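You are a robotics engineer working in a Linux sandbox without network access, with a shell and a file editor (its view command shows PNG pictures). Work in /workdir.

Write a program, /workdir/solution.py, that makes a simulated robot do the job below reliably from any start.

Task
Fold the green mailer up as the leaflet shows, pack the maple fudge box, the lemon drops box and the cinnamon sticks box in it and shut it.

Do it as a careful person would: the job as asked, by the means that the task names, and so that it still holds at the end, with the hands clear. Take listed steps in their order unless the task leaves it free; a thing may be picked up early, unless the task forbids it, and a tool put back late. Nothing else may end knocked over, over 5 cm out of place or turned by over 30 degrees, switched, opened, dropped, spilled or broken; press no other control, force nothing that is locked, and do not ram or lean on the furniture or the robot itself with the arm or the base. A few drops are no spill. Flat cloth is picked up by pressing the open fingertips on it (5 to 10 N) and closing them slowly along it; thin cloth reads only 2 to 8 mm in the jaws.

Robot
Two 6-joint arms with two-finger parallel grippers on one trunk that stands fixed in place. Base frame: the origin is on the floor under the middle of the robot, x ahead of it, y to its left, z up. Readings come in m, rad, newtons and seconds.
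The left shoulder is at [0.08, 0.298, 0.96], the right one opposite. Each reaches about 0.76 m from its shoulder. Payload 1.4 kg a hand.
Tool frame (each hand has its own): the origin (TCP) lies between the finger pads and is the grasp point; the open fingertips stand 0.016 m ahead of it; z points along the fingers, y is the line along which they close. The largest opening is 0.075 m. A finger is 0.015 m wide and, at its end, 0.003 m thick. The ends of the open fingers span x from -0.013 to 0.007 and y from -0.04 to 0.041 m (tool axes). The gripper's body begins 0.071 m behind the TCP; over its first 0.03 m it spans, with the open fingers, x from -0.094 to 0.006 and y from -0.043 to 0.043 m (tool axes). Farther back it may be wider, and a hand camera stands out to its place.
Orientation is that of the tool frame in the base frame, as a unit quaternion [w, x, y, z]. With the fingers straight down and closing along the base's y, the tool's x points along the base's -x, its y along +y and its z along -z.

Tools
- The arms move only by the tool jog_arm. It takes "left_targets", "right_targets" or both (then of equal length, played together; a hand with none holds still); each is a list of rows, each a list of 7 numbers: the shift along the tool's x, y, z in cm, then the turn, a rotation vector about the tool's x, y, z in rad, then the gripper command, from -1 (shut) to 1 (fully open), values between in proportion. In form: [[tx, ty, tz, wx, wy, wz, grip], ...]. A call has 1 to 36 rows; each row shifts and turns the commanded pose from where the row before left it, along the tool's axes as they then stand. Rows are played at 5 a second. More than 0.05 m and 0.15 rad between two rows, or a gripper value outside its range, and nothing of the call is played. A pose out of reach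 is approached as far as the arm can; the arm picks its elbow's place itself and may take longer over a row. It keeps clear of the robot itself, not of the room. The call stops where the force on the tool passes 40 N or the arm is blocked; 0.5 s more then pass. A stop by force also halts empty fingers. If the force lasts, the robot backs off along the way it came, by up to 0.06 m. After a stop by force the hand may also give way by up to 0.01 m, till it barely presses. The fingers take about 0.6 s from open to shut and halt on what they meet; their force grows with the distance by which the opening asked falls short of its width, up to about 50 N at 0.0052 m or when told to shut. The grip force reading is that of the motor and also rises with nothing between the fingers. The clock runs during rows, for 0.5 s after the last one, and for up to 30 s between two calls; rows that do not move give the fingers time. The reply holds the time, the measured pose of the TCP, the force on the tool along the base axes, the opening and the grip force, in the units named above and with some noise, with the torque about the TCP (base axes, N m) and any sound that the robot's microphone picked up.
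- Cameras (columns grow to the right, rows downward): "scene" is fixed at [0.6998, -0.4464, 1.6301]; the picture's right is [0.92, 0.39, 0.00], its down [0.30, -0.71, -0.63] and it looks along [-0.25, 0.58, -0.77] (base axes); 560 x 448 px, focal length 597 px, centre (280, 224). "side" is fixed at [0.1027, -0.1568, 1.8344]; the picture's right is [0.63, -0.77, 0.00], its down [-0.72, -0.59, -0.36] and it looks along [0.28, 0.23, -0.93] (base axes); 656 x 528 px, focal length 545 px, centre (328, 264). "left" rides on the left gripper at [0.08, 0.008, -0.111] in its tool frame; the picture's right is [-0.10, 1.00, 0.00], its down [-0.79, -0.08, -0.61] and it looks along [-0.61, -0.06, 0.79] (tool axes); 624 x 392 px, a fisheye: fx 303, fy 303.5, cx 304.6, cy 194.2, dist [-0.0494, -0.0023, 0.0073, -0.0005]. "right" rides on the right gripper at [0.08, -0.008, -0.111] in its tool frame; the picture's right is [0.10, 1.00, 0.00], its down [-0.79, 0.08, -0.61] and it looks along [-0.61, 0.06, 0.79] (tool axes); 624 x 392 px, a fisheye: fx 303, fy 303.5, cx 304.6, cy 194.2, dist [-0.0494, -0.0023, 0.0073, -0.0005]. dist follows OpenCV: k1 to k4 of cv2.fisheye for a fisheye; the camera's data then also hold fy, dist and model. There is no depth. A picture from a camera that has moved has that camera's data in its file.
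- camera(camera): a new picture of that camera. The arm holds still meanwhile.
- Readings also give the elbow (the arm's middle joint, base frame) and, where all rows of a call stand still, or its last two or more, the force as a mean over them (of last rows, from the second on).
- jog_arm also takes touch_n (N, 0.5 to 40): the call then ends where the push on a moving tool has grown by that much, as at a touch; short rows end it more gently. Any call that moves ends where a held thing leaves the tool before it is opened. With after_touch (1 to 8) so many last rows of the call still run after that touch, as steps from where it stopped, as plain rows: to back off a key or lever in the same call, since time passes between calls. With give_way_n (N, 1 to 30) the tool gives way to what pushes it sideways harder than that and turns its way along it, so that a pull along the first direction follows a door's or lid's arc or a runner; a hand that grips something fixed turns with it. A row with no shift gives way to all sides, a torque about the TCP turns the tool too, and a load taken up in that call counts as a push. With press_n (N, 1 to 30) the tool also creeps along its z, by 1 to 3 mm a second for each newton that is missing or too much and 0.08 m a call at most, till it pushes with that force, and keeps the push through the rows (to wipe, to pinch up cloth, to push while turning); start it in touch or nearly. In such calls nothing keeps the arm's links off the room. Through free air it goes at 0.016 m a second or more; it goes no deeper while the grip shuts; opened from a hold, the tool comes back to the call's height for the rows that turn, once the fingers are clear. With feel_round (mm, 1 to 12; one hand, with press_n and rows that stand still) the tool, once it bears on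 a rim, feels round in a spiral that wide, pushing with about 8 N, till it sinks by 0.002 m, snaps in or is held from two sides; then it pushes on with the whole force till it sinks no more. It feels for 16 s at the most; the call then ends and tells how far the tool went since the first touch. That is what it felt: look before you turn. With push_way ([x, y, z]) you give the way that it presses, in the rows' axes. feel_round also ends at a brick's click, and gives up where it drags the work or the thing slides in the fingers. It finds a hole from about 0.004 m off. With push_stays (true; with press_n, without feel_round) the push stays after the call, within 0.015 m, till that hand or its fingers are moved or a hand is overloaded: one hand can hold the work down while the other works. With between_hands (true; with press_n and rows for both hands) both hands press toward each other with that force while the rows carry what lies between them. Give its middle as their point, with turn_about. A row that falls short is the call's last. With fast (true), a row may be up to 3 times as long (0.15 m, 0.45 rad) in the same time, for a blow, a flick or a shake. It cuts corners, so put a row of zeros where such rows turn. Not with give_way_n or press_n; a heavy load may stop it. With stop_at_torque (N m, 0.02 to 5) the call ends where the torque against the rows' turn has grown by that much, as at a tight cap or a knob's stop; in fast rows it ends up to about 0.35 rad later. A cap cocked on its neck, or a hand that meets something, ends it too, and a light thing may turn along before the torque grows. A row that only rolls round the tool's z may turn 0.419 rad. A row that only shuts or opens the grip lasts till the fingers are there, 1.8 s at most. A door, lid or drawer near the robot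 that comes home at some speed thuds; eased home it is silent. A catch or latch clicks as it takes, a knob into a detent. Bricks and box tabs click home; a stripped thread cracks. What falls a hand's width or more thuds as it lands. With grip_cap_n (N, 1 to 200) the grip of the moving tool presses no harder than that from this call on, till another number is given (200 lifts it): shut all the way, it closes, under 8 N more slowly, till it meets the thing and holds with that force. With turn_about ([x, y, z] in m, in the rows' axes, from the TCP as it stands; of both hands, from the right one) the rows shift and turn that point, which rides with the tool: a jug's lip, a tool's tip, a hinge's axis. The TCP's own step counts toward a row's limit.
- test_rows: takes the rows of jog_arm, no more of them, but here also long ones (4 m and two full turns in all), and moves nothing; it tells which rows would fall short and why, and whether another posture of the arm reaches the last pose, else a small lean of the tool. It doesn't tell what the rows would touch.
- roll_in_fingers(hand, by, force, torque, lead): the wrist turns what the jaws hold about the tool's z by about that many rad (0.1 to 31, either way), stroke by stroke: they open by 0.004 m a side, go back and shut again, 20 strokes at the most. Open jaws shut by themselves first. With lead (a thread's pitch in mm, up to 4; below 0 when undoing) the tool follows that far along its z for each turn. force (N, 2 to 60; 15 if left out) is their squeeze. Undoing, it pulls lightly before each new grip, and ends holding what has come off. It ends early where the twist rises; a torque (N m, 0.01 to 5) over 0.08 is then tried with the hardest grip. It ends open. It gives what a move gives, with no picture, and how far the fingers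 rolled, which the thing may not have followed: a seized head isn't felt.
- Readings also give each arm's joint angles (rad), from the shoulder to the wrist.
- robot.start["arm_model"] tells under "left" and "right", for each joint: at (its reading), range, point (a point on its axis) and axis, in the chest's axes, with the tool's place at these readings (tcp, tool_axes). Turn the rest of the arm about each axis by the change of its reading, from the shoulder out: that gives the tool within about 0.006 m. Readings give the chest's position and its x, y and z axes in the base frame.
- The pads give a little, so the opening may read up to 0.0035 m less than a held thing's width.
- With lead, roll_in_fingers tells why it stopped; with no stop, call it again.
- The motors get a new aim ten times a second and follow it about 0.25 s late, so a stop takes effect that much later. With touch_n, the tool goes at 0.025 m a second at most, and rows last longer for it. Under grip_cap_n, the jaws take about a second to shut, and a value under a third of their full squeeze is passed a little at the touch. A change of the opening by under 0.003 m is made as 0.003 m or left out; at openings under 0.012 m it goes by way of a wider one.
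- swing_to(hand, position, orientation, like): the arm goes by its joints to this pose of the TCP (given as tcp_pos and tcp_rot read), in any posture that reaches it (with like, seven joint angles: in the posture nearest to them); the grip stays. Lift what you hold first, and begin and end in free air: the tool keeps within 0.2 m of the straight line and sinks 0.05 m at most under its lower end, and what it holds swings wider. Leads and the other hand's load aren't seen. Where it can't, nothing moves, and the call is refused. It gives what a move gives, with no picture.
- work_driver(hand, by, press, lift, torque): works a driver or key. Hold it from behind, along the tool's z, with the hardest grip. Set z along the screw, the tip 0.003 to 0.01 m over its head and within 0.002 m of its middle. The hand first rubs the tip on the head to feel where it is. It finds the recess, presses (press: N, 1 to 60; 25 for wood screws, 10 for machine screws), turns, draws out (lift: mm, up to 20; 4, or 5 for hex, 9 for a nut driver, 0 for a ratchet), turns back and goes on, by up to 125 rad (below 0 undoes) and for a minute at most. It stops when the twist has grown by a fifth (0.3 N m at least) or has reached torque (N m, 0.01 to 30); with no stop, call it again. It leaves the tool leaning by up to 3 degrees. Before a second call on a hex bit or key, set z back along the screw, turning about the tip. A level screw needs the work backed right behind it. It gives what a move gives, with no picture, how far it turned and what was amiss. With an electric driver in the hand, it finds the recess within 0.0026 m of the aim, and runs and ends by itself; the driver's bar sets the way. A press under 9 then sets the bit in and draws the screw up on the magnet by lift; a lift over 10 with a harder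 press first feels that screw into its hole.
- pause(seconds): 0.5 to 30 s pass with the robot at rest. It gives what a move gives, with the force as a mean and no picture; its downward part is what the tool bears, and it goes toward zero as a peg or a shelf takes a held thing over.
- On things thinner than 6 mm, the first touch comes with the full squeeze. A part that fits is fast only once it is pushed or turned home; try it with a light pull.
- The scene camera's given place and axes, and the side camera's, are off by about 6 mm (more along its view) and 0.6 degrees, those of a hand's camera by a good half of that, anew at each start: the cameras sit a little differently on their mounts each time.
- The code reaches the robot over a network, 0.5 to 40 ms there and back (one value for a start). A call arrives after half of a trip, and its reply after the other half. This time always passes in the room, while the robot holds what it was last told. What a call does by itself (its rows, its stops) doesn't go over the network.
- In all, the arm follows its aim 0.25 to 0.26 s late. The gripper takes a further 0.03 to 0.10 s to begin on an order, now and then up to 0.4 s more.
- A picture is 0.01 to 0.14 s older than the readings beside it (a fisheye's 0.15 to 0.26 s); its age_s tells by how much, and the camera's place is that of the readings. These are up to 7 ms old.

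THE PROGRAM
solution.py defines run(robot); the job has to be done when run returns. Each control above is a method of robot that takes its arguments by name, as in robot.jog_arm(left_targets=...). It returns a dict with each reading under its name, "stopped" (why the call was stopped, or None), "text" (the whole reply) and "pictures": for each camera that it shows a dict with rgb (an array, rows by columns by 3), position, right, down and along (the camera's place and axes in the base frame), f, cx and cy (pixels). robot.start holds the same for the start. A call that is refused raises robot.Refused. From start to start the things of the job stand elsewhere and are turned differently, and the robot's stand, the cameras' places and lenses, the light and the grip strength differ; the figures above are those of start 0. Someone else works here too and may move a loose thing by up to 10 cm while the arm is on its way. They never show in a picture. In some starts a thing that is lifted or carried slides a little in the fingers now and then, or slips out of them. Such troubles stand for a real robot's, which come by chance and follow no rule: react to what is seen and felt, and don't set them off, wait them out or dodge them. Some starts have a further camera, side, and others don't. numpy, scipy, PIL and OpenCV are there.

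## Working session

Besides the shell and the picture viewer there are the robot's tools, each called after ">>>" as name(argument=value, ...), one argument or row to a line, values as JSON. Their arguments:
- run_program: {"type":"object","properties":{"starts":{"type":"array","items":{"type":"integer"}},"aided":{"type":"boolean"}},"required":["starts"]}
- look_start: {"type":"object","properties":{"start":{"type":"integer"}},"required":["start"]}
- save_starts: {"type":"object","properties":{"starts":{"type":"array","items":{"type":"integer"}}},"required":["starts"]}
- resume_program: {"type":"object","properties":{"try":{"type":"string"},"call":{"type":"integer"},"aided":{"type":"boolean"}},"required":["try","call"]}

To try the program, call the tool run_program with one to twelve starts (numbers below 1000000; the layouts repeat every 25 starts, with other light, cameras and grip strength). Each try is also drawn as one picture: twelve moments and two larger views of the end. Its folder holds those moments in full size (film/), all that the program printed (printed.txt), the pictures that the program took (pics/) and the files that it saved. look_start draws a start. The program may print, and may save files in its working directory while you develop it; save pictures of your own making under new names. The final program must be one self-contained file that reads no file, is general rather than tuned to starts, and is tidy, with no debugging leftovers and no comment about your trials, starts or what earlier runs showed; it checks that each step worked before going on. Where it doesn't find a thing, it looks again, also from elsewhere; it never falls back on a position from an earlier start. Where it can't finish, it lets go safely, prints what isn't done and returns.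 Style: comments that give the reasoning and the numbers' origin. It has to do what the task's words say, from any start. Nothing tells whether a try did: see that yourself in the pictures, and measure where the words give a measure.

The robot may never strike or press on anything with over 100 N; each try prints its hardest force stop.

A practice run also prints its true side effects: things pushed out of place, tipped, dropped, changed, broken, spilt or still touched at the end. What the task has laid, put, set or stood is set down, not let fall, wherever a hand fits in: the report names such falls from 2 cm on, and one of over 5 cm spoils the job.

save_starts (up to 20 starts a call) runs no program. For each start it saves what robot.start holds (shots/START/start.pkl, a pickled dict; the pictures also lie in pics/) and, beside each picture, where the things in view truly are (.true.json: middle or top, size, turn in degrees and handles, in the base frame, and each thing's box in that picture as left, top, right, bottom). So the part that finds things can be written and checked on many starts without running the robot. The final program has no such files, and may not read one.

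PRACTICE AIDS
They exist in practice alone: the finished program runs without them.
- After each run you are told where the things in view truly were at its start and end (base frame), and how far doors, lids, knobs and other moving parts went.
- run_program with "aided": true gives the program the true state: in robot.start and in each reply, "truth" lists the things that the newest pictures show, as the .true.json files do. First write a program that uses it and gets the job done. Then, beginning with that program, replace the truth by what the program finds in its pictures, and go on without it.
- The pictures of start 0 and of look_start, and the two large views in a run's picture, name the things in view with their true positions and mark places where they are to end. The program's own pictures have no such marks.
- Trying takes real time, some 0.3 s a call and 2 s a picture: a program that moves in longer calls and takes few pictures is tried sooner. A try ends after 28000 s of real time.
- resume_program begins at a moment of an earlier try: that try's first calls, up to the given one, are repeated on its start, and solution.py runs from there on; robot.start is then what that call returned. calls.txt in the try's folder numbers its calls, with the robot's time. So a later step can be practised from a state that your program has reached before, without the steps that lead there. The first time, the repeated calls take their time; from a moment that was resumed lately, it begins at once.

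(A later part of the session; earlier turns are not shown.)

```bash
cd /workdir && cat src/g_act.py src/b_move.py
```

```text
# ------------------------------------------------------------------ acting
class Worker(Body):
    """Moves the arms through the room and plays planned strokes."""

    def __init__(self, robot):
        super().__init__(robot)
        self.room, self.eyes = Room(), Tracker(self.arms)
        self.cameras = list(robot.start['pictures'])
        self.holder = None    # the stroke by which a hand holds the mailer

    @property
    def mailer(self):
        return self.eyes.mailer

    def bulk(self, hand):
        return arm_bulk(hand, self.arms[hand].joints(), self.arms[hand].width)

    def free_hands(self):
        return [other(self.holder.hand)] if self.holder else HANDS

    def travel(self, hand, q, opening=None):
        arm = self.arms[hand]
        opening = arm.opening if opening is None else opening
        if arm.lost:
            self.recover(hand)
        way = route(self.room, hand, inverse(hand, *arm.wanted), q, max(opening, arm.width), self.mailer, self.bulk(other(hand)), arm.carried)
        arm.trim = np.zeros(6)
        if not self.play({hand: [(*forward(hand, x)[:2], opening, NO_FORCE) for x in way]}):
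            raise Failed(f'the {hand} arm was stopped on its way')
        if np.linalg.norm(arm.pose()[0] - arm.wanted[0]) > 0.04:
            self.recover(hand)
            raise Failed(f'the {hand} arm has not arrived')

    def park(self, hand):
        if np.abs(self.arms[hand].q_read - PARK[hand]).max() > 0.2:
            self.travel(hand, PARK[hand])

    def begin(self, stroke):
        """Brings the hand to the first step of a stroke; the other arm makes way if it has to."""
        hand, first = stroke.hand, stroke.steps[0]
        if not self.holder and apart(stroke.bulk(), self.bulk(other(hand))) < 0.06:
            self.park(other(hand))
        self.travel(hand, stroke.joints(first), 0.0 if first.shut else first.opening)

    def path(self, stroke, steps, pace, least=1, evenly=False):
        arm, path, axes = self.arms[stroke.hand], [], turn(stroke.place[2] * Z)
        for step in steps:
            p, R = stroke.pose(step)
            force = axes @ step.force
            wrench = np.r_[force, np.cross(to_room(stroke.place, step.point) - p, force) + axes @ step.torque]
            path += arm.line(p + stroke.shift, R, 0.0 if step.shut else step.opening, wrench, pace, least, path[-1] if path else None, evenly)
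        return path

    def follow(self, stroke, steps, pace=0.008, least=1, **options):
        return self.play({stroke.hand: self.path(stroke, steps, pace, least)}, **options)

    def miss(self, stroke, step):
        """How far the stroke's tool point is from where a step has it, in the base frame."""
        tip = stroke.tip * [1, step.opening / 2, 1]
        (p0, R0), (p1, R1) = self.arms[stroke.hand].pose(), stroke.pose(step)
        return p1 + R1 @ tip - p0 - R0 @ tip

    def settle(self, stroke, step, within=0.002):
        """Brings the tool point home in free air, against the joints' friction."""
        for _ in range(5):
            self.follow(stroke, [step, step])    # the wrist takes a moment longer to come to rest
            if np.linalg.norm(self.miss(stroke, step) + stroke.shift) < within:
                break
            self.arms[stroke.hand].correct(0.6)

    def track(self, stroke, steps, pace=0.006, rows=2, most=1.0, **options):
        """Follows steps in short calls, making up after each for what the load held the arm back."""
        path = self.path(stroke, steps, pace, 1, True)
        for k in range(0, len(path), rows):
            # card that gives way between the jaws counts as a lost load, which is no reason to give up
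            if not self.play({stroke.hand: path[k:k + rows]}, **options) and 'held thing' not in str(self.stopped):
                return False
            self.arms[stroke.hand].correct(0.6, most)
        return True

    def advance(self, stroke, arc, most=1.0, lag=1.0, **options):
        """Follows a stroke's own steps under load. A hand that is stopped, or held back too far, backs out the way it came."""
        for step in arc:
            went = self.track(stroke, [step], 0.008, most=most, **options)
            self.note('arc', stroke, step)
            if not went or np.linalg.norm(self.miss(stroke, step) + stroke.shift) > lag:
                passed = stroke.steps[:stroke.steps.index(step)]
                nearest = np.argmin([np.linalg.norm(self.miss(stroke, s)) for s in passed])
                self.arms[stroke.hand].trim = np.zeros(6)
                self.follow(stroke, [s.but(force=0 * Z) for s in passed[max(nearest, 1)::-1]], least=2)
                raise Failed('the hand was held up')

    def views(self, cameras):
        if set(cameras) & set(HANDS):
            self.wait(0.5)    # a hand camera's picture is up to 0.26 s old
        self.eyes.follow_arms()
        return [View(name, self.picture(name), self.arms, self.eyes.state) for name in cameras if name in self.cameras]

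    def view_from(self, hands, target, distances, aim=0.3, slant=0.0):
        """Brings a hand's camera to look at a point, so many rad beyond its own fingertips. Gives that hand, if any has room."""
        options = np.tile(spread(-Z, 50, 12, 12), (len(distances), 1, 1))
        sight = turn([0, aim, 0]) @ unit(-LENS * [1, 0, 1])
        tips = LENS * [1, 0, 1] + np.repeat(distances, len(options) // len(distances))[:, None] * sight
        step, strokes = Step(target, FULL_OPEN, self.mailer), []
        for hand in hands:
            effort = 0.0005 * np.abs(inverse(hand, *step.pose(options, tips)) - self.arms[hand].q_read).sum(1)
            job = Job([step], options, tips, effort + slant * (1 + (options @ sight)[:, 2]))
            strokes += best_strokes(self.room, [job], hand, np.zeros(3), self.bulk(other(hand)) if self.holder else None)
        if strokes:
            stroke = max(strokes, key=lambda s: s.score)
            self.begin(stroke)
            return stroke.hand

    def note(self, *a):    #D
        pass    #D


# ------------------------------------------------------------------ motion
# Each joint stops short of its aim by a dead band (friction over stiffness), so the
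# aim is led by that much in the way the joint moves. A wanted push F is asked for as
# the joint deflection J'F / stiffness, which presses without dragging the tip along.
DEAD_BAND = np.array([7.5, 4, 9.6, 11.5, 12, 11.4]) / 1000    # measured by moving to and fro; it grows
DEAD_BAND_RISE = np.array([0, 53, 20, 66, 200, 0]) / 1000    # by this for each metre of the hand's lever on a joint
PLAY = np.array([2, 0, 0, 6, 6, 9]) / 1000    # a link trails its motor by this much more
SAG = np.array([0, 0.002, 0.005, 0, 0, 0])
STIFFNESS = np.array([80, 80, 80, 10, 10, 10.])
TRIM = np.array([3, 4, 3, 1.8, 1.5, 1.0]) / STIFFNESS    # torques for about 8 N at the fingertips
FULL_OPEN = 0.075
NO_FORCE = np.zeros(6)    # force, and torque about the TCP


def between(a, b, step, angle, least=1):
    """Poses after a, up to b, along the straight line."""
    w = turn_of(a[1].T @ b[1])
    n = int(max(least, np.ceil(np.linalg.norm(b[0] - a[0]) / step), np.ceil(np.linalg.norm(w) / angle)))
    return [(a[0] + (b[0] - a[0]) * k / n, a[1] @ turn(w * k / n)) for k in range(1, n + 1)]


def most_press(hand, q):
    """The hardest downward push at a posture: an arm that is 0.1 m short of its aim counts as blocked."""
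    J = jacobian(hand, q)[:3]
    return 0.075 / np.linalg.norm(J @ (J[2] / STIFFNESS))


def camera_pose(picture):
    axes = np.array([picture[k] for k in ('right', 'down', 'along')]).T
    return np.array(picture['position']), Rotation.from_matrix(axes).as_matrix()


class Arm:
    """What one arm was last told, and what it was meant to do by that."""

    def __init__(self, hand, reading):
        self.hand, self.opening = hand, FULL_OPEN
        self.lost = False    # a row fell short, so the robot's commanded pose may not be the one sent
        self.carried = None    # points of the box in its jaws, in tool axes
        self.error = np.zeros(6)    # true joint angles less those read
        self.read(reading)
        self.restart()
        if hand in reading.get('pictures', ()):
            (p, R), (eye, axes) = self.pose_read, camera_pose(reading['pictures'][hand])
            self.seat = R.T @ (eye - p), R.T @ axes    # of the hand's camera

    def read(self, reading):
        w, x, y, z = reading[self.hand + '_tcp_rot']
        self.pose_read = (np.array(reading[self.hand + '_tcp_pos']), Rotation.from_quat([x, y, z, w]).as_matrix())
        self.q_read = inverse(self.hand, *self.pose_read)
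        self.width = reading[self.hand + '_grip_width']
        self.load = np.array(reading[self.hand + '_contact_force'])

    def restart(self):
        """At the start and after a stop, the robot counts rows from where the tool stands."""
        self.sent, self.aim = self.pose_read, self.q_read
        self.lead, self.trim, self.force = np.zeros(6), np.zeros(6), NO_FORCE
        self.wanted = self.pose()

    def slack(self):
        return PLAY * self.lead

    def joints(self):
        return self.q_read + self.error - self.slack()

    def pose(self):
        return forward(self.hand, self.joints())[:2]

    def correct(self, gain=0.8, most=1.0):
        """Adds what the joints fell short by to their aim: called often, this stiffens the arm up to a limit."""
        miss = inverse(self.hand, *self.wanted) - self.joints()
        miss[np.abs(miss) < [0.001, 0.001, 0.0015, 0.003, 0.003, 0.006]] = 0    # under 0.5 mm at the fingertips
        limit = TRIM * [most, most, most, 1, 1, 1]    # a wrist that is asked for more counts as blocked
        self.trim = np.clip(self.trim + gain * miss, -limit, limit)
        self.lead += 0.5 * np.abs(np.sign(miss)) * (np.sign(miss) - self.lead)    # half the way only, so as not to overshoot

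    def rows(self, p, R, opening, force):
        """The jog rows that bring the tool to a true pose, pushing with a force."""
        q = inverse(self.hand, p, R) - self.error
        aim = q + jacobian(self.hand, q).T @ force / STIFFNESS
        _, axes, at, about = forward(self.hand, q)
        band = DEAD_BAND + DEAD_BAND_RISE * np.abs(np.cross(about, at[4] + 0.04 * axes[:, 2] - at)[:, 2])
        self.lead = np.clip(self.lead + 3 * (aim - self.aim) / band, -1, 1)
        self.aim, self.wanted, self.opening, self.force = aim, (p, R), opening, force
        goal = forward(self.hand, np.clip(aim + self.trim + band * self.lead + self.slack() - SAG, Q_LOW, Q_HIGH))[:2]
        rows = []
        for p1, R1 in between(self.sent, goal, 0.049, 0.149):
            p0, R0 = self.sent
            rows.append([*(100 * R0.T @ (p1 - p0)).tolist(), *turn_of(R0.T @ R1).tolist(),
                         float(np.clip(2 * opening / FULL_OPEN - 1, -1, 1))])
            self.sent = p1, R1
        return rows

    def line(self, p=None, R=None, opening=None, force=NO_FORCE, step=0.03, least=1, start=None, evenly=False):
        """Waypoints along a straight line, with the force changing evenly."""
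        p0, R0, open0, f0 = start or (*self.wanted, self.opening, self.force)
        poses = between((p0, R0), (p0 if p is None else p, R0 if R is None else R), step, 0.1, least)
        opening = open0 if opening is None else opening
        shares = np.arange(1, len(poses) + 1) / len(poses)
        return [(*pose, open0 + (opening - open0) * (k if evenly else 1), f0 + (force - f0) * k) for k, pose in zip(shares, poses)]


class Body:
    def __init__(self, robot):
        self.robot, self.reply, self.clicks, self.stopped = robot, robot.start, 0, None
        self.arms = {hand: Arm(hand, robot.start) for hand in HANDS}

    def call(self, control, **arguments):
        try:
            self.reply = getattr(self.robot, control)(**arguments)
        except self.robot.Refused as reason:
            raise Failed(f'{control} was refused ({reason})') from reason
        self.clicks += str(self.reply.get('heard')).count('click')
        for arm in self.arms.values():
            arm.read(self.reply)
        return self.reply

    def wait(self, seconds):
        self.call('pause', seconds=seconds)

    def play(self, paths, **options):
        """Plays waypoints of one or both hands; the shorter list waits at its end."""
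        n, self.stopped = max(map(len, paths.values())), None
        rows = {hand: [] for hand in paths}
        for k in range(n):
            new = {hand: self.arms[hand].rows(*path[min(k, len(path) - 1)]) for hand, path in paths.items()}
            for hand, r in new.items():
                rows[hand] += r + [[0.0] * 6 + r[-1][6:]] * (max(map(len, new.values())) - len(r))
        for k in range(0, max(map(len, rows.values())), 36):
            self.call('jog_arm', **{hand + '_targets': r[k:k + 36] for hand, r in rows.items()}, **options)
            for hand in paths:
                self.arms[hand].lost |= any(key.startswith(hand + ' hand out of reach') for key in self.reply)
            self.played(paths)    #D
            if self.reply['stopped']:
                reason = self.reply['stopped']
                self.resume([hand for hand in HANDS if hand not in paths])
                self.stopped = reason
                return False
            if any(self.arms[hand].lost for hand in paths):
                for hand in paths:
                    if self.arms[hand].lost:
                        self.recover(hand)
                return False
        return True

    def resume(self, resting):
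        """A stop takes the push off both arms; a resting hand that held the mailer down presses again."""
        pushes = {hand: (*arm.wanted, arm.opening, arm.force) for hand, arm in self.arms.items() if hand in resting and arm.force.any()}
        for arm in self.arms.values():
            arm.restart()
        for hand, push in pushes.items():
            any(self.move(hand, *push, least=3) for _ in range(3))

    def recover(self, hand):
        """Makes the commanded pose a known one again, by swinging to where the tool is."""
        arm = self.arms[hand]
        try:
            self.call('swing_to', hand=hand, position=self.reply[hand + '_tcp_pos'], orientation=self.reply[hand + '_tcp_rot'],
                      like=self.reply[hand + '_joint angles'])
        except Failed as trouble:
            print('refused', trouble)    #D
            return    # the arm stays marked, and is tried again before its next way
        arm.restart()
        arm.lost = False

    def move(self, hand, p=None, R=None, opening=None, force=NO_FORCE, step=0.03, least=1, **options):
        return self.play({hand: self.arms[hand].line(p, R, opening, np.asarray(force, float), step, least)}, **options)

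    def picture(self, camera):
        return self.robot.camera(camera=camera)['pictures'][camera]
```

```bash
cd /workdir && cat src/j_shut.py src/dbg.py x_run.py mk.sh; cat t24.py
```

```text
# ---------------------------------------------------------------- shutting
def tuck_jobs(m, peak, lean=-62):
    """The jaws take the tuck flap by its edge and fold it; the lid goes back meanwhile, which spares the wrist."""
    jobs, now = [], m.angle('lid')
    for across, first in itertools.product((-75, -60, -45, -30, 30, 45, 60, 75), (10, 35)):
        x, y = np.sign(across) * min(1.5 * abs(across), 30 + abs(across) / 2, 62), np.interp(abs(across), [0, 60, 90], [287, 282, 272])

        def at(a, lid, opening=CARD):
            return gripping(m.bent({'tuck': a, 'lid': lid}), 'tuck', x, y, opening)
        start, end = at(first, now, 0.06).but(point=m.on('tuck', x, y), mailer=m), at(kept(peak), -kept(-lean), 0.06)
        arc = [at(a, np.interp(a, [first, peak], [now, lean])) for a in np.linspace(first, peak, 7)]
        steps = [start.but(back=0.045, touch=()), start, start.but(opening=CARD, shut=True), *arc,
                 at((peak + kept(peak)) / 2, (lean - kept(-lean)) / 2), end.but(opening=CARD, shut=True), end, end.but(back=0.045)]
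        options = np.array([tool_axes(turn(-across * DEG * Z) @ -Y, way * Z) for way in (1, -1)])
        jobs.append(Job(steps, options, 0 * Z, 0.00005 * first))
    return jobs


def wing_jobs(m, side, peak):
    """The side of a finger ploughs a wing in by its edge, where the lever is longest; the hand turns along, and the lid gives way to and fro."""
    s, name, lid = SIDES[side], 'wing ' + side, m.angle('lid')
    options = np.array([hand_axes([-np.sin(inward * DEG), np.cos(inward * DEG), -np.tan(pitch * DEG)], Z, s) @ turn(roll * DEG * Z)
                        for inward in (54, 62, 70) for pitch in (28, 38, 48) for roll in range(0, 360, 20)])
    options = options[(s * options[:, 0, 0] < 0.35) & (s * (turn(-s * 55 * DEG * Z) @ options)[:, 0, 0] < 0.2)]    # a finger's sloping back would catch on the edge

    def at(a, gives=None):
        turned, yields = (np.interp(a, (0, 20, 55, 85, 110, 160), values) for values in ((0, 0, 35, 55, 55, 55), (0, 14, 12, 3, -5, -12)))
        return pushing(m.bent({name: a, 'lid': lid + (yields if gives is None else gives)}), name, s * 144, 186, swing=turn(-s * turned * DEG * Z))
    now, rest = m.angle(name), kept(peak)
    arc = [at(a) for a in np.linspace(now, peak, 2 + int((peak - now) / 20))]
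    start, end = at(now - 12).but(mailer=m, aside=s * 0.01 * X, touch=()), at(rest, -4).but(aside=s * 0.018 * X, touch=())
    steps = [start.but(back=0.03, aside=s * 0.025 * X), start, *arc, at((peak + rest) / 2, -8), at(rest, -4), end, end.but(back=0.045)]
    return [Job(steps, options, SHUT_TIP - 0.028 * Z, 0.003 * options[:, 2, 2] ** 2 + 0.002 * np.abs(options[:, 1, 2]))]


def front_wall_jobs(m):
    """A wall that still leans out may be bent upright by the grip, which keeps the hand off the trunk."""
    options, jobs, now = family(Z, range(-50, 51, 10), [0], Y), [], m.angle('front')
    for x, bend in itertools.product((-50, 50), {0, max(0, 92 - now) * (now < 82)}):
        down = gripping(m.bent({'front': now + bend}), 'front', x, -114, force=-6 * Z)
        around = down.but(opening=0.03 + 0.0016 * bend, force=0 * Z, shut=False, mailer=m)
        jobs.append(Job([around.but(point=down.point + 0.055 * down.mailer.way('front'), touch=()), around, down], options, 0 * Z,
                        0.003 * np.abs(options[:, 0, 2]) + 0.0002 * bend))
    return jobs


def side_wall_jobs(m):
    return [job for side in SIDES if m.angle('outer ' + side) > 80 for job in wall_jobs(m, side)]


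def handle_jobs(m):
    """The flat blank can only be dragged, and does not turn along; a raised wall is a handle."""
    if m.angle('front') < 50:
        return press_jobs(m, [(0, 0), (-130, 0), (130, 0)])
    return side_wall_jobs(m) + front_wall_jobs(m)


def shut_jobs(m):
    """The front finger of the open hand draws the lid forward by the tuck and folds that in; the rear finger then presses the lid down."""
    options, lid, tuck = family(Y, range(-30, 31, 10), [0]), m.angle('lid'), m.angle('tuck')

    def tucking(lid, tuck, tilt, out):
        bent, swing = m.bent({'lid': lid, 'tuck': tuck}), turn(tilt * DEG * X)
        point = bent.on('tuck', 0, 237 + out, -1.5)
        across = (bent.on('lid', 0, 200, -1.5) - point) @ bent.face('lid') / (swing @ Y @ bent.face('lid'))
        return Step(point, np.interp(lid, (5, 35), (FULL_OPEN, across)), bent, ('tuck', 'lid', 'front'), swing=swing)

    def pressing(lid, tuck, tilt, out):
        bent, swing = m.bent({'lid': lid, 'tuck': tuck}), turn(tilt * DEG * X)
        return Step(bent.on('lid', 0, 127.4 + out, -1.5) - FULL_OPEN * swing @ Y, FULL_OPEN, bent, ('lid',), swing=swing)
    arc = [tucking(a, *(np.interp(a, (lid, 5, 20, 35, 48, 58, 70), values) for values in (
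        (tuck, 88, 98, 110, 114, 114, 112), (5, 8, 10, 12, 15, 18, 22), (42, 42, 42, 42, 42, 38, 30)))) for a in (lid, (lid + 5) / 2, 5, 20, 35, 48, 58, 70)]
    start = tucking(lid, tuck - 18, 5, 42).but(mailer=m, touch=())
    down = [pressing(70, 102, 22, 62), pressing(80, 95, 17, 66), pressing(90, 90, 12, 68)]
    steps = [start.but(back=0.04), start, *arc, *down, down[-1].but(back=0.06)]
    return [Job(steps, options, finger_tips(options, -Y) + lowest_corner(options), 0.00005 * from_upright(options))]

import pickle
np.set_printoptions(precision=3, suppress=True, linewidth=200, formatter={'float':lambda v:f'{v:.4g}' if abs(v)>1e-4 else '0'})
LOG=[]; PREV={}
class Spy:
    def __init__(s,robot): s.robot=robot; s.start=robot.start; s.Refused=robot.Refused; s.last=robot.start; s.truth={}; s.note(robot.start); s.n=0; s.keys=set()
    def note(s,r):
        for t in r.get('truth') or []: s.truth[t['name']]=t
    def __getattr__(s,k):
        f=getattr(s.robot,k)
        def g(**kw):
            r=f(**kw); s.note(r); s.n+=1
            for a in r:
                if a not in s.start and a not in s.keys and a not in('taken','left_mean force','right_mean force') and not any(x in a for x in('allow a turn','stopped in','out of reach','stops so far')): say('  KEY',s.n,a[:60],str(r[a])[:80]); s.keys.update([a] if 'mean' in a or a in('stopped','text') else [])
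            if 'left_tcp_pos' in r: s.last={a:b for a,b in r.items() if a not in('pictures','truth','text')}
            LOG.append(dict(call=k,n=s.n,kw=kw if k=='camera' else None,r=s.last,truth=dict(s.truth),fresh=[t['name'] for t in r.get('truth') or []],pic=r['pictures'][kw['camera']] if k=='camera' else None,text=r.get('text','')[-300:] if k!='camera' else ''))
            return r
        return g
    def ang(s): return {k[13:]:t['now'] for k,t in s.truth.items() if 'now' in t and abs(t['now'])>0.3}
    def frame(s):
        m=s.truth['green mailer']; return np.array([*m['centre'][:2],0.75]),turn([0,0,m['yaw']*DEG])
def savelog(): pickle.dump(LOG,open('log.pkl','wb'))
def tname(n):
    s={'L':'left ','R':'right '}.get(n[-1],''); n=n[:-2] if s else n
    return 'green mailer '+s+{'front':'front wall','back':'back wall','tuck':'tuck flap','wing':'lid wing','outer':'outer wall','top':'wall top','inner':'inner wall'}.get(n,n)
def true_mailer(tr,fresh=None):
    m=tr['green mailer']; st=np.zeros(6+len(CREASES)); st[:2]=m['centre'][:2]; st[5]=m['yaw']*DEG
    for n in CREASES:
        if tname(n) in tr: st[INDEX[n]]=tr[tname(n)]['now']*DEG
    if fresh:
        ax=turn(st[5]*Z); get=lambda n,k:np.array(tr[tname(n)][k]); has=lambda n:tname(n) in fresh
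        def el(n,sg):
            a=ax.T@get(n,'axis')*(-SIDES[n[-1]]); a=a*sg; return np.arctan2(a[2],a[1]*sg)
        for wall,sg in(('back',1),('front',-1)):
            for sd in 'LR':
                if not has(wall) and has(f'{wall} ear {sd}'): st[INDEX[wall]]=el(f'{wall} ear {sd}',sg)
        if not(has('back') or has('back ear L') or has('back ear R')) and has('lid'):
            a=ax.T@(get('lid','pivot')-[*st[:2],TABLE+.0015]); st[INDEX['back']]=np.arctan2(a[2],a[1]-.0566)
        for sd in 'LR':
            if not has('lid') and has('wing '+sd): st[INDEX['lid']]=(el('wing '+sd,1)+1)%(2*np.pi)-1-st[INDEX['back']]
        for n in ('front','back','lid'):
            if not has(n): tr[tname(n)]={**tr.get(tname(n),{}),'now':round(st[INDEX[n]]/DEG,1)}
        M=Mailer(st); A=[];B=[]
        for n in CREASES:
            if tname(n) in fresh:
                P=PANELS[n]; R,t=M.frames[n]; v=t+R@(P.crease+P.axis*dot(P.middle-P.crease,P.axis))
                if n[:-2] in('outer','top','inner') or n in('front','back','lid','tuck'): A.append(v[:2]-st[:2]); B.append(np.array(tr[tname(n)]['pivot'][:2])-st[:2])
        if A:
            A=np.array(A);B=np.array(B); st[5]+=np.sum(A[:,0]*B[:,1]-A[:,1]*B[:,0])/(np.sum(A*A)+0.004)
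    return Mailer(st)
def tm(robot): return true_mailer(robot.truth,LOG[-1]['fresh'] if LOG else [t['name'] for t in robot.start.get('truth') or []])
def angs(robot):
    t=tm(robot); fr=LOG[-1]['fresh'] if LOG else []; ab=lambda n:n.replace('front ear ','fe').replace('back ear ','be').replace(' ','')
    ch=[n for n in CREASES if abs(t.angle(n)-PREV.get(n,0))>1.5]; PREV.update({n:t.angle(n) for n in ch})
    return ' '.join(f"{ab(n)}{'=' if tname(n) in fr else '~'}{t.angle(n):.0f}" for n in ch)+(f" TILT{robot.truth['green mailer']['tilt']}" if robot.truth['green mailer']['tilt']>1 else '')
def cmp(w,tag=''):
    t=tm(w.robot); m=w.mailer; fr=LOG[-1]['fresh']
    print(tag,'n',w.robot.n,'pose err',((m.state[:2]-t.state[:2])*1000).round(1),round((m.yaw-t.yaw)/DEG,1),{n:(round(t.angle(n),1),round(m.angle(n),1)) for n in CREASES if tname(n) in fr and abs(m.angle(n)-t.angle(n))>1.5})
def sync(w,pose=True):
    t=tm(w.robot)
    fr=LOG[-1]['fresh'] if LOG else [x['name'] for x in w.robot.start.get('truth') or []]
    for n in CREASES: w.eyes.expect({n:t.angle(n)},0.5 if tname(n) in fr else 4)
    if pose:
        for k,s in ((0,0.0007),(1,0.0007),(5,0.003)): w.eyes.reset(k,t.state[k],s)
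def loc(w,p): m=w.mailer; return (m.axes.T@(p-m.origin)*1000).round(1)
NOTES=[]
def say(*a):
    NOTES.append(' '.join(map(str,a)))
_print=print
def print(*a,**k):
    say(*a)
    if str(a[0]).startswith(('While','FAILED','Trace','calls','Not','The')): _print(*a,**k)
def _note(w,tag,stroke,step):
    A=w.arms[stroke.hand]; ax=turn(stroke.place[2]*Z); extra=[]
    if 'green mailer' in w.robot.truth:
        t=tm(w.robot); m=w.mailer; extra=[angs(w.robot),*(['moved',mv.round(0)] if np.abs(mv:=np.r_[loc(w,t.origin)[:2],(t.yaw-m.yaw)/DEG]).max()>1.5 else [])]
    say(f'  {w.robot.n} {tag}: off',(-ax.T@w.miss(stroke,step)*1000).round(0),*(['rot',ro.round(0)] if np.abs(ro:=ax.T@turn_of(A.pose()[1]@stroke.pose(step)[1].T)/DEG).max()>2.5 else []),*(['w',round(A.width*1000,1)] if A.width>0.0005 else []),'F',(ax.T@A.load).round(0),*(['Ft',ft.round(0)] if np.abs(ft:=ax.T@np.linalg.solve(jacobian(stroke.hand,A.q_read).T,A.trim*STIFFNESS)[:3]).max()>2.5 else []),*extra)
Worker.note=_note
def _played(w,paths):
    for key in w.reply:
        if 'hand out of reach' in key: print(key[:10], key[58:], w.reply[key])
    for hand in paths:
        a = w.arms[hand]; e = np.linalg.norm(a.sent[0] - a.pose_read[0]); dq = inverse(hand, *a.sent) - a.q_read
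        if w.reply['stopped']: print('  lag', hand, round(e * 1000), dq.round(2))
    if w.reply['stopped']: print('Stopped:', w.reply['stopped'][:70])
Body.played=_played
_views=Worker.views
def _v(w,cameras):
    V=_views(w,cameras); import sys
    for v,l in zip(V,LOG[-len(V):]):
        l['ctx']=dict(by=[sys._getframe(k).f_code.co_name for k in (1,2,3)],arms={h:dict(a.__dict__) for h,a in w.arms.items()},state=w.eyes.state.copy(),spread=w.eyes.spread.astype(np.float32),held=w.holder and w.holder.hand,info=getattr(w,'info',None))
    return V
Worker.views=_v
def true_box(tr,n):
    b=Box(n); t=tr[n+' box']; b.place=np.array([*t['centre'][:2],t['yaw']*DEG]); b.bottom=t['centre'][2]-0.008; return b
def snap(w,*c):
    for n in c or ('scene',): w.picture(n)
def ckpt(w,name,**extra):
    d=dict(arms={h:dict(a.__dict__) for h,a in w.arms.items()},eyes={k:v for k,v in w.eyes.__dict__.items() if k!='arms'},room=dict(w.room.__dict__),truth=w.robot.truth,n=w.robot.n,extra=extra,
           boxes=[dict(b.__dict__) for b in w.boxes],holder=w.holder and saveS(w.holder),w={k:v for k,v in w.__dict__.items() if k not in('robot','arms','eyes','room','reply','seen','boxes','holder')})
    pickle.dump(d,open(f'ck_{name}.pkl','wb')); say('CKPT',name,'call',w.robot.n,'clock',w.reply.get('clock'),'wall',round(time.time()-T0))
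CK=None; T0=time.time()
def restore(w):
    import base64
    d=pickle.loads(base64.b64decode(CK))
    for h,a in w.arms.items(): a.__dict__.update(d['arms'][h])
    for b,x in zip(w.boxes,d['boxes']): b.__dict__.update(x)
    w.eyes.__dict__.update(d['eyes']); w.room.__dict__.update(d['room']); w.__dict__.update(d['w']); w.robot.truth={**d['truth'],**w.robot.truth}; w.robot.n=d['n']; w.holder=d['holder'] and loadS(d['holder']); shim(w)
    return d['extra']
def run(robot):
    robot=Spy(robot); w=Packer(robot)
    try: main(w)
    except Failed as e: print('FAILED',e)
    except Exception:
        import traceback; print(traceback.format_exc())
    finally:
        try: w.hands_off()
        except Exception:
            import traceback; print(traceback.format_exc())
        print('calls',robot.n,'wall',round(time.time()-T0),'cpu',round(time.process_time())); savelog(); open('notes.txt','w').write('\n'.join(NOTES)+'\n')
def whole(w,until=None):
    T=[('survey',w.survey),('calib',w.calibrate)]
    for s,folds in (('F',FRONT),('A',WALLS),('B',RIGHT_SIDE),('C',None),('D',LID)):
        if folds:
            T+=[(s,lambda f=folds:w.make_room_for(f))]+[(f'{s}{k}',lambda f=f,l=folds[k+1:]:w.make(f,l)) for k,f in enumerate(folds)]+[(s+'r',w.release)]
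        else: T+=[(s,lambda:w.relocate(packing_places,w.boxes))]+[(f'C{k}',lambda k=k:w.pack(w.boxes[k],k)) for k in range(3)]
    T+=[('end',lambda:[[w.park(h) for h in HANDS],w.wait(3),w.inspect('left',{'lid':w.mailer.angle('lid')}),w.make(LID[-1],[]),print('The END')])]
    at=restore(w)['at'] if CK else 'survey'
    for name,f in T[[n for n,_ in T].index(at):]:
        ckpt(w,name,at=name)
        if name==until: break
        f()
def saveS(S):
    return dict(hand=S.hand,R=S.R,tip=S.tip,shift=S.shift,place=S.place,score=S.score,steps=[{**vars(s),'mailer':s.mailer.state,'against':None} for s in S.steps])
def loadS(d):
    S=Stroke.__new__(Stroke); S.__dict__.update(d); S.steps=[Step(**{**s,'mailer':Mailer(s['mailer'])}) for s in d['steps']]; return S
VERBOSE=False
def need(ok):
    if not ok: raise Failed('need')
def shim(w):
    if not w.room.edges and hasattr(w.room,'edge'): w.room.edges=[w.room.edge]
    if 'board' in w.room.blocks:
        for b in w.boxes:
            if b.place is not None and not b.packed: w.put(b,b.place)
def verr(w,st):
    t=tm(w.robot); m=Mailer(st[MAILER]); fr=LOG[-1]['fresh']; ab=lambda n:n.replace('front ear ','fe').replace('back ear ','be').replace(' ','')
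    return str(((m.place-t.place)*[1e3,1e3,1/DEG]).round())+' '+' '.join(f"{ab(n)}:{t.angle(n):.0f}>{m.angle(n):.0f}" for n in CREASES if abs(t.angle(n)-m.angle(n))>4 and tname(n) in fr and n[:3]!='top')
def judged(w,k,f,main):
    if w.robot.truth: say(f"   {w.robot.n} see{k} {f.found.sum()}/{len(f.found)}{'' if f.matches else ' NO'}{'' if all(map(f.sure_of,main)) else ' ??'}",[f'{n} {f.state[INDEX[n]]/DEG:.0f}' for n in main],verr(w,f.state),'|',angs(w.robot))
    else: say(f"   {w.robot.n} see{k} {f.found.sum()}/{len(f.found)}{'' if f.matches else ' NO'}{'' if all(map(f.sure_of,main)) else ' ??'}",[f'{n} {f.state[INDEX[n]]/DEG:.0f}' for n in main])
def aimed(w,box,score,p):
    if not w.robot.truth: return
    b=true_box(w.robot.truth,box.name); say('     aim',round(score,2),((p-b.place)[:2]*1000).round(1),round(((p[2]-b.place[2])/DEG+90)%180-90,1))
Watcher.judged,Watcher.aimed=judged,aimed
_check,_inspect,_locate=Watcher.check,Watcher.inspect,Watcher.locate
def check(w,views):
    h=views[0].name; rel=lambda:loc(w,w.arms[h].pose()[0]); b=rel(); ok=_check(w,views); say('   look',w.robot.n,h,len(views),'' if ok else 'NO MATCH',(rel()-b).round(0),verr(w,w.eyes.state) if w.robot.truth else ''); return ok
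def inspect(w,hand,result):
    w.info=dict(before=w.eyes.state.copy(),result=result); _inspect(w,hand,result); w.info=None
def locate(w,box):
    w.info=dict(box=box.name); _locate(w,box); w.info=None
    if w.robot.truth: b=true_box(w.robot.truth,box.name); say('    ',w.robot.n,box.name,box.packed,'true',loc(w,np.r_[b.place[:2],b.bottom]),round((b.place[2]-w.mailer.yaw)/DEG),'tilt',w.robot.truth[box.name+' box']['tilt'],'err',((box.place-b.place)[:2]*1000).round())
Watcher.check,Watcher.inspect,Watcher.locate=check,inspect,locate
def main(w): whole(w)
# usage: mk.sh exp.py [run[:start] ckptname]
cd /workdir; cat src/[a-w]_*.py src/dbg.py $1 > solution.py
if [ -n "$2" ]; then D=$(python -c "from sheet import rdir;print(rdir('$2'))"); echo "CK='$(base64 -w0 $D/ck_$3.pkl)'" >> solution.py; grep "CKPT $3 " $D/notes.txt; fi
python -c "import ast;ast.parse(open('solution.py').read())"
import glob,re,pickle,sys
for d in sorted(glob.glob('runs/0%s_*'%sys.argv[1])):
    L={l['n']:l for l in pickle.load(open(d+'/log.pkl','rb'))}; on=False; out=[]
    for line in open(d+'/notes.txt'):
        if line.startswith('---'):
            on=any(k in line for k in sys.argv[2:]); hand=line.split()[-2]; nm=line[4:].split(' pinch')[0].split(' raise')[0]
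            if on: out.append('\n   '+nm)
        m=re.match(r'\s+(\d+) (shut|rolled|faces|over): off \[(.*?)\]',line)
        if on and m:
            l=L[int(m[1])]; r=l['r']; t=l['truth']; T={'front':'green mailer front wall','back':'green mailer back wall','inner L':'green mailer left inner wall','inner R':'green mailer right inner wall'}[nm]
            out.append(('|' if m[2]=='shut' else m[2][0] if m[2]!='rolled' else '')+f"{r[hand+'_grip_width']*1000:.0f}/{r[hand+'_grip_force']:.0f}/{r[hand+'_contact_force'][2]:.0f}:{t.get(T,{}).get('now',0):.0f}")
    print(d[5:],*out)
```

```bash
cd /workdir && python t24.py 66 pinch_ear raise_front; echo; python t24.py 63 raise_front; sed -n 1,60p runs/066_start28/notes.txt
```

```text
066_start28 
   front |70/10/22:0 70/8/19:7 64/11/16:14 36/0/0:15 
   front |66/12/19:11 65/8/8:19 65/7/11:26 39/0/6:15 0/27/3:14 
   front |67/10/21:12 67/10/11:20 67/10/13:27 34/0/1:17 0/6/8:17 
   front |66/10/21:13 66/10/11:21 66/10/15:29 37/0/-0:18 0/1/6:18 
   front |66/9/22:12 66/10/9:20 66/9/11:28 47/0/9:19 0/4/3:19 
   front |66/10/22:13 66/10/10:21 65/7/10:29 47/0/8:19 0/12/3:19 
   front |66/8/21:14 66/7/11:22 66/7/9:30 34/0/1:18 0/8/8:18
066_start29 
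   front |68/7/4:0 66/7/6:2 32/0/12:0 
   front |65/6/4:0 64/10/17:8 64/16/16:16 64/16/13:49 64/16/12:49 
   front |68/6/20:22 65/8/15:27 65/6/15:34 60/8/14:70 60/8/13:70 f3/13/16:87 o10/10/15:119 
   back |65/12/20:0 65/11/15:7 63/14/12:14 63/16/14:48 63/16/13:48
066_start30
066_start32 
   front |70/9/21:0 70/6/20:8 64/14/16:16 64/16/11:49 64/16/11:49 
   front |63/12/19:23 62/10/15:32 62/8/14:40 59/8/12:75 59/7/13:76 f3/12/14:87 o9/11/12:121 
   back |66/10/20:0 66/8/16:6 63/15/12:14 63/14/19:48 63/14/17:48
066_start33 
   front |69/8/18:0 69/7/18:7 64/14/15:14 63/16/11:48 63/15/11:48 
   front |64/8/21:22 63/7/16:30 63/6/14:39 57/8/13:75 57/7/13:75 f3/12/14:87 o9/12/14:121 
   back |64/6/20:0 64/6/14:6 63/15/11:14 63/14/16:48 63/15/16:48
066_start34 
   front |64/8/2:0 63/8/3:0 63/18/16:15 63/18/14:48 63/18/14:49 
   front |62/8/4:22 60/10/16:32 60/10/14:40 60/8/13:74 60/7/13:74 f3/12/15:87 o11/10/15:120 
   back |67/11/21:0 67/9/16:7 63/16/13:15 63/16/15:49 63/16/13:49
066_start36 
   front |65/5/3:0 60/7/4:2 36/0/14:0 
   front |64/8/2:0 64/7/2:0 64/15/18:15 64/16/14:48 64/16/14:48 
   front |74/9/21:22 67/6/18:24 65/13/16:32 64/7/16:66 64/5/15:66 f3/14/18:86 o13/11/14:120 
   back |67/10/18:0 67/10/15:7 63/15/10:14 63/14/13:47 63/15/13:47
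066_start38 
   front |69/12/22:0 68/11/16:7 43/0/9:0 
   front |67/10/22:0 67/9/15:8 64/16/12:15 47/0/-0:14 0/6/8:12 
   front |65/11/22:11 65/9/15:19 62/15/12:27 31/0/-0:16
066_start40 
   front |65/12/20:0 65/10/16:8 64/16/12:15 64/17/11:49 64/16/10:49 
   front |62/8/21:25 60/12/13:36 60/11/11:44 56/7/12:80 56/7/13:80 f3/8/9:86 o9/12/15:121 
   back |66/7/18:0 66/6/15:7 63/15/11:14 63/15/13:48 63/14/12:48
066_start42 
   front |65/8/22:0 65/6/19:6 63/15/17:14 63/16/12:48 63/17/12:48 
   front |62/9/6:23 62/9/14:31 62/8/13:39 58/7/12:75 58/7/13:75 f2/24/14:87 o10/11/14:121 
   back |66/7/20:0 66/6/15:6 63/14/12:14 63/16/18:48 63/16/17:48
066_start43 
   front |70/7/21:0 70/5/17:6 54/0/8:0 15/0/5:0 
   front |67/9/23:0 67/9/19:7 64/15/9:14 46/0/0:12 0/42/9:11 
   front |65/8/23:10 65/6/19:17 63/16/8:25 32/0/0:14 
   front |66/8/21:8 66/7/10:16 60/6/6:25 45/0/8:10 0/43/3:12 
   front |67/10/22:12 67/10/10:18 67/8/8:27 52/0/11:14 0/42/3:14
066_start50 
   front |71/12/22:0 71/10/20:8 59/0/15:0 13/0/6:0 
   front |67/9/21:0 67/9/17:7 64/14/14:14 64/14/11:48 64/15/10:48 
   front |64/10/20:19 64/8/9:28 64/8/14:36 63/5/12:68 63/6/11:69 |39/6/17:53 36/9/15:63 35/8/13:70 18/12/12:117 18/9/10:118 f6/9/12:88 o3/10/11:130 
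   back |69/7/21:0 66/6/16:7 63/14/13:14 63/15/18:49 63/14/16:49

063_start25 
   front |69/10/21:0 69/10/18:7 68/9/15:15 66/6/12:49 |64/11/17:17 64/10/9:24 63/9/13:32 63/9/14:65 |59/11/15:30 58/9/13:38 58/7/11:46 56/6/12:81 |26/6/14:65 18/4/9:79 3/13/12:99
063_start26 
   front |69/9/24:0 69/9/13:7 68/7/9:15 43/0/8:7 
   front |68/6/22:6 68/6/15:14 68/6/8:22 66/9/12:49 |60/17/15:18 59/12/10:24 59/12/8:32 59/10/14:66 |52/5/15:36 46/6/11:50 44/7/8:61 23/2/8:114
063_start28 
   front |70/11/21:0 70/10/18:7 69/8/16:16 45/0/10:15 
   front |66/11/23:11 66/10/18:18 66/11/16:26 50/0/9:16 f0/1/14:10 o0/0/9:13
063_start29 
   front |70/11/21:0 69/9/18:8 69/8/16:17 66/12/12:50 |64/10/18:17 64/8/13:24 64/9/11:31 64/8/12:65 f2/29/14:89 o8/12/15:122
063_start30 
   front |70/10/21:0 69/9/19:8 69/7/17:16 67/11/14:50 |63/10/15:19 63/10/14:26 63/9/13:34 62/8/13:68 f3/12/14:86 o11/10/12:120
063_start33 
   front |70/5/21:0 69/10/19:8 69/9/18:16 68/8/13:50 |63/10/16:22 63/10/13:27 62/10/14:36 62/8/13:69 f3/12/12:87 o10/11/12:122
063_start34 
   front |62/8/3:0 61/7/4:1 32/0/13:0 
   front |64/8/3:0 64/7/4:1 63/10/18:15 63/10/14:49 |62/10/17:13 62/10/14:14 62/10/15:21 62/9/15:55 |63/7/16:15 63/6/15:15 63/6/15:17 63/6/16:50 f0/38/15:13 o0/38/10:13
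063_start42 
   front |69/8/20:0 69/8/19:7 68/8/16:16 66/13/12:50 |63/8/22:18 63/8/15:24 63/7/14:32 63/7/15:66 |49/3/16:43 40/4/14:59 31/5/11:74 19/5/11:116
063_start45 
   front |70/6/22:0 68/12/15:8 68/12/13:16 67/7/13:50 |64/5/13:20 64/6/9:27 62/11/10:36 61/8/14:70 |11/3/13:78 3/6/10:91 3/6/9:98 11/17/23:119 f4/6/10:86 o7/8/15:124
063_start48 
   front |68/7/21:0 68/6/18:7 68/6/16:15 65/11/14:48 |62/10/18:14 62/10/14:19 62/10/14:26 62/10/15:60 f3/11/16:85 o10/12/13:122
CKPT survey call 0 clock 0.0 wall 0
survey 1.87 [np.float64(1.6), np.float64(2.53), np.float64(3.91)]
CKPT calib call 17 clock 28.7 wall 44
   look 20 left 1  [-1 -1 -2] [-8 2 0] 
   look 23 left 1  [0 0 -1] [-7 2 0] 
   look 26 left 1  [0 0 -3] [-7 2 0] 
fingers left True
   look 30 right 1  [3 4 -4] [-8 1 0] 
   look 33 right 1  [4 -1 -3] [-8 1 0] 
   look 36 right 1  [2 -1 2] [-9 1 0] 
fingers right True
CKPT F call 37 clock 73.6 wall 97
relocate []
CKPT F0 call 37 clock 73.6 wall 98
--- front pinch_ear left 12
   look 40 left 1  [0 0 -1] [-9 1 0] 
   look 43 left 1  [0 -2 0] [-8 2 0] 
  45 touch: off [-2 2 1] w 75.1 F [-2 0 6]  moved [7 4 0]
  46 touch: off [3 1 1] w 74.8 F [2 1 7]  moved [7 4 0]
  47 touch: off [-2 0 1] w 74.8 F [2 2 7]  moved [7 4 0]
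  48 touch: off [2 0 1] w 74.8 F [0 1 6]  moved [7 4 0]
felt 0.2
  51 shut: off [1 -1 -2] w 70.5 F [0 -2 22]  moved [7 3 0]
  52 rolled: off [4 -1 -2] w 70.5 F [-3 -4 19] front=7 feR=2 moved [7 3 0]
  53 rolled: off [4 -2 -2] w 64.1 F [-2 -2 16] front=15 feR=8 moved [8 4 0]
  lag left 31 [0 0.05 -0.01 -0.07 0.05 -0.03]
Stopped: stopped in row 9 (left hand): the held thing left the tool; the comman
  54 rolled: off [3 2 -8] w 35.7 F [1 0 0] feR=-1 moved [7 3 0]
While folding the front: the edge has slipped out of the pinch.
   59 see0 324/333 ['front 14'] [-8 2 0]  | 
CKPT F1 call 59 clock 110.7 wall 148
--- front raise_front left 2
   look 62 left 1  [0 1 1] [-8 2 0] 
   look 66 left 1  [0 0 -1] [-8 1 0] 
  70 touch: off [3 0 1] w 74.8 F [1 1 4] Ft [-4 0 3]  moved [7 4 0]
  71 touch: off [1 0 1] w 74.8 F [0 0 3] Ft [-4 0 3]  moved [7 4 0]
felt -0.2
  74 shut: off [1 -5 -1] w 66.1 F [0 3 19] Ft [-4 0 3] front=11 moved [7 0 0]
  75 rolled: off [4 -4 0] w 65.3 F [-4 -1 8] Ft [-4 -1 3] front=19 moved [7 0 0]
  76 rolled: off [4 -4 0] w 65.0 F [-4 -3 11] Ft [-4 -1 3] front=26 moved [7 0 0]
  77 rolled: off [5 2 -9] w 38.9 F [-3 -3 6] Ft [-3 -3 3] front=15 moved [7 -1 0]
  78 rolled: off [15 10 -20] rot [4 -4 -2] F [-2 -2 3] Ft [-3 -3 3]  moved [8 -3 0]
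While folding the front: the edge has slipped out of the pinch.
   83 see0 337/348 ['front 12'] [-8 1 0]  | front=13
--- front raise_front left 2
   look 86 left 1  [0 1 1] [-8 1 0] 
   look 89 left 1  [1 1 0] [-8 1 1] 
  91 touch: off [-1 0 1] w 74.8 F [-1 1 7]  moved [7 5 -1]
felt 0.0
  94 shut: off [-1 -4 0] w 66.7 F [2 2 21]  moved [7 0 -1]
  95 rolled: off [1 -3 0] w 66.7 F [-1 -2 11] front=20 moved [7 0 -1]
  96 rolled: off [1 -3 0] w 66.7 F [-4 -2 13] front=27 moved [7 0 -1]
  lag left 22 [0 0.03 0 -0.07 0.02 -0.03]
Stopped: stopped in row 9 (left hand): the held thing left the tool; the comman
  97 rolled: off [2 3 -8] w 33.6 F [0 0 1] front=17 moved [8 -4 0]
  98 rolled: off [6 11 -20] rot [4 -3 -2] F [0 1 8]  moved [8 -6 -1]
While folding the front: the edge has slipped out of the pinch.
   103 see0 341/351 ['front 16'] [-8 1 0]  | 
--- front raise_front left 2
   look 106 left 1  [0 0 0] [-8 1 0] 
```

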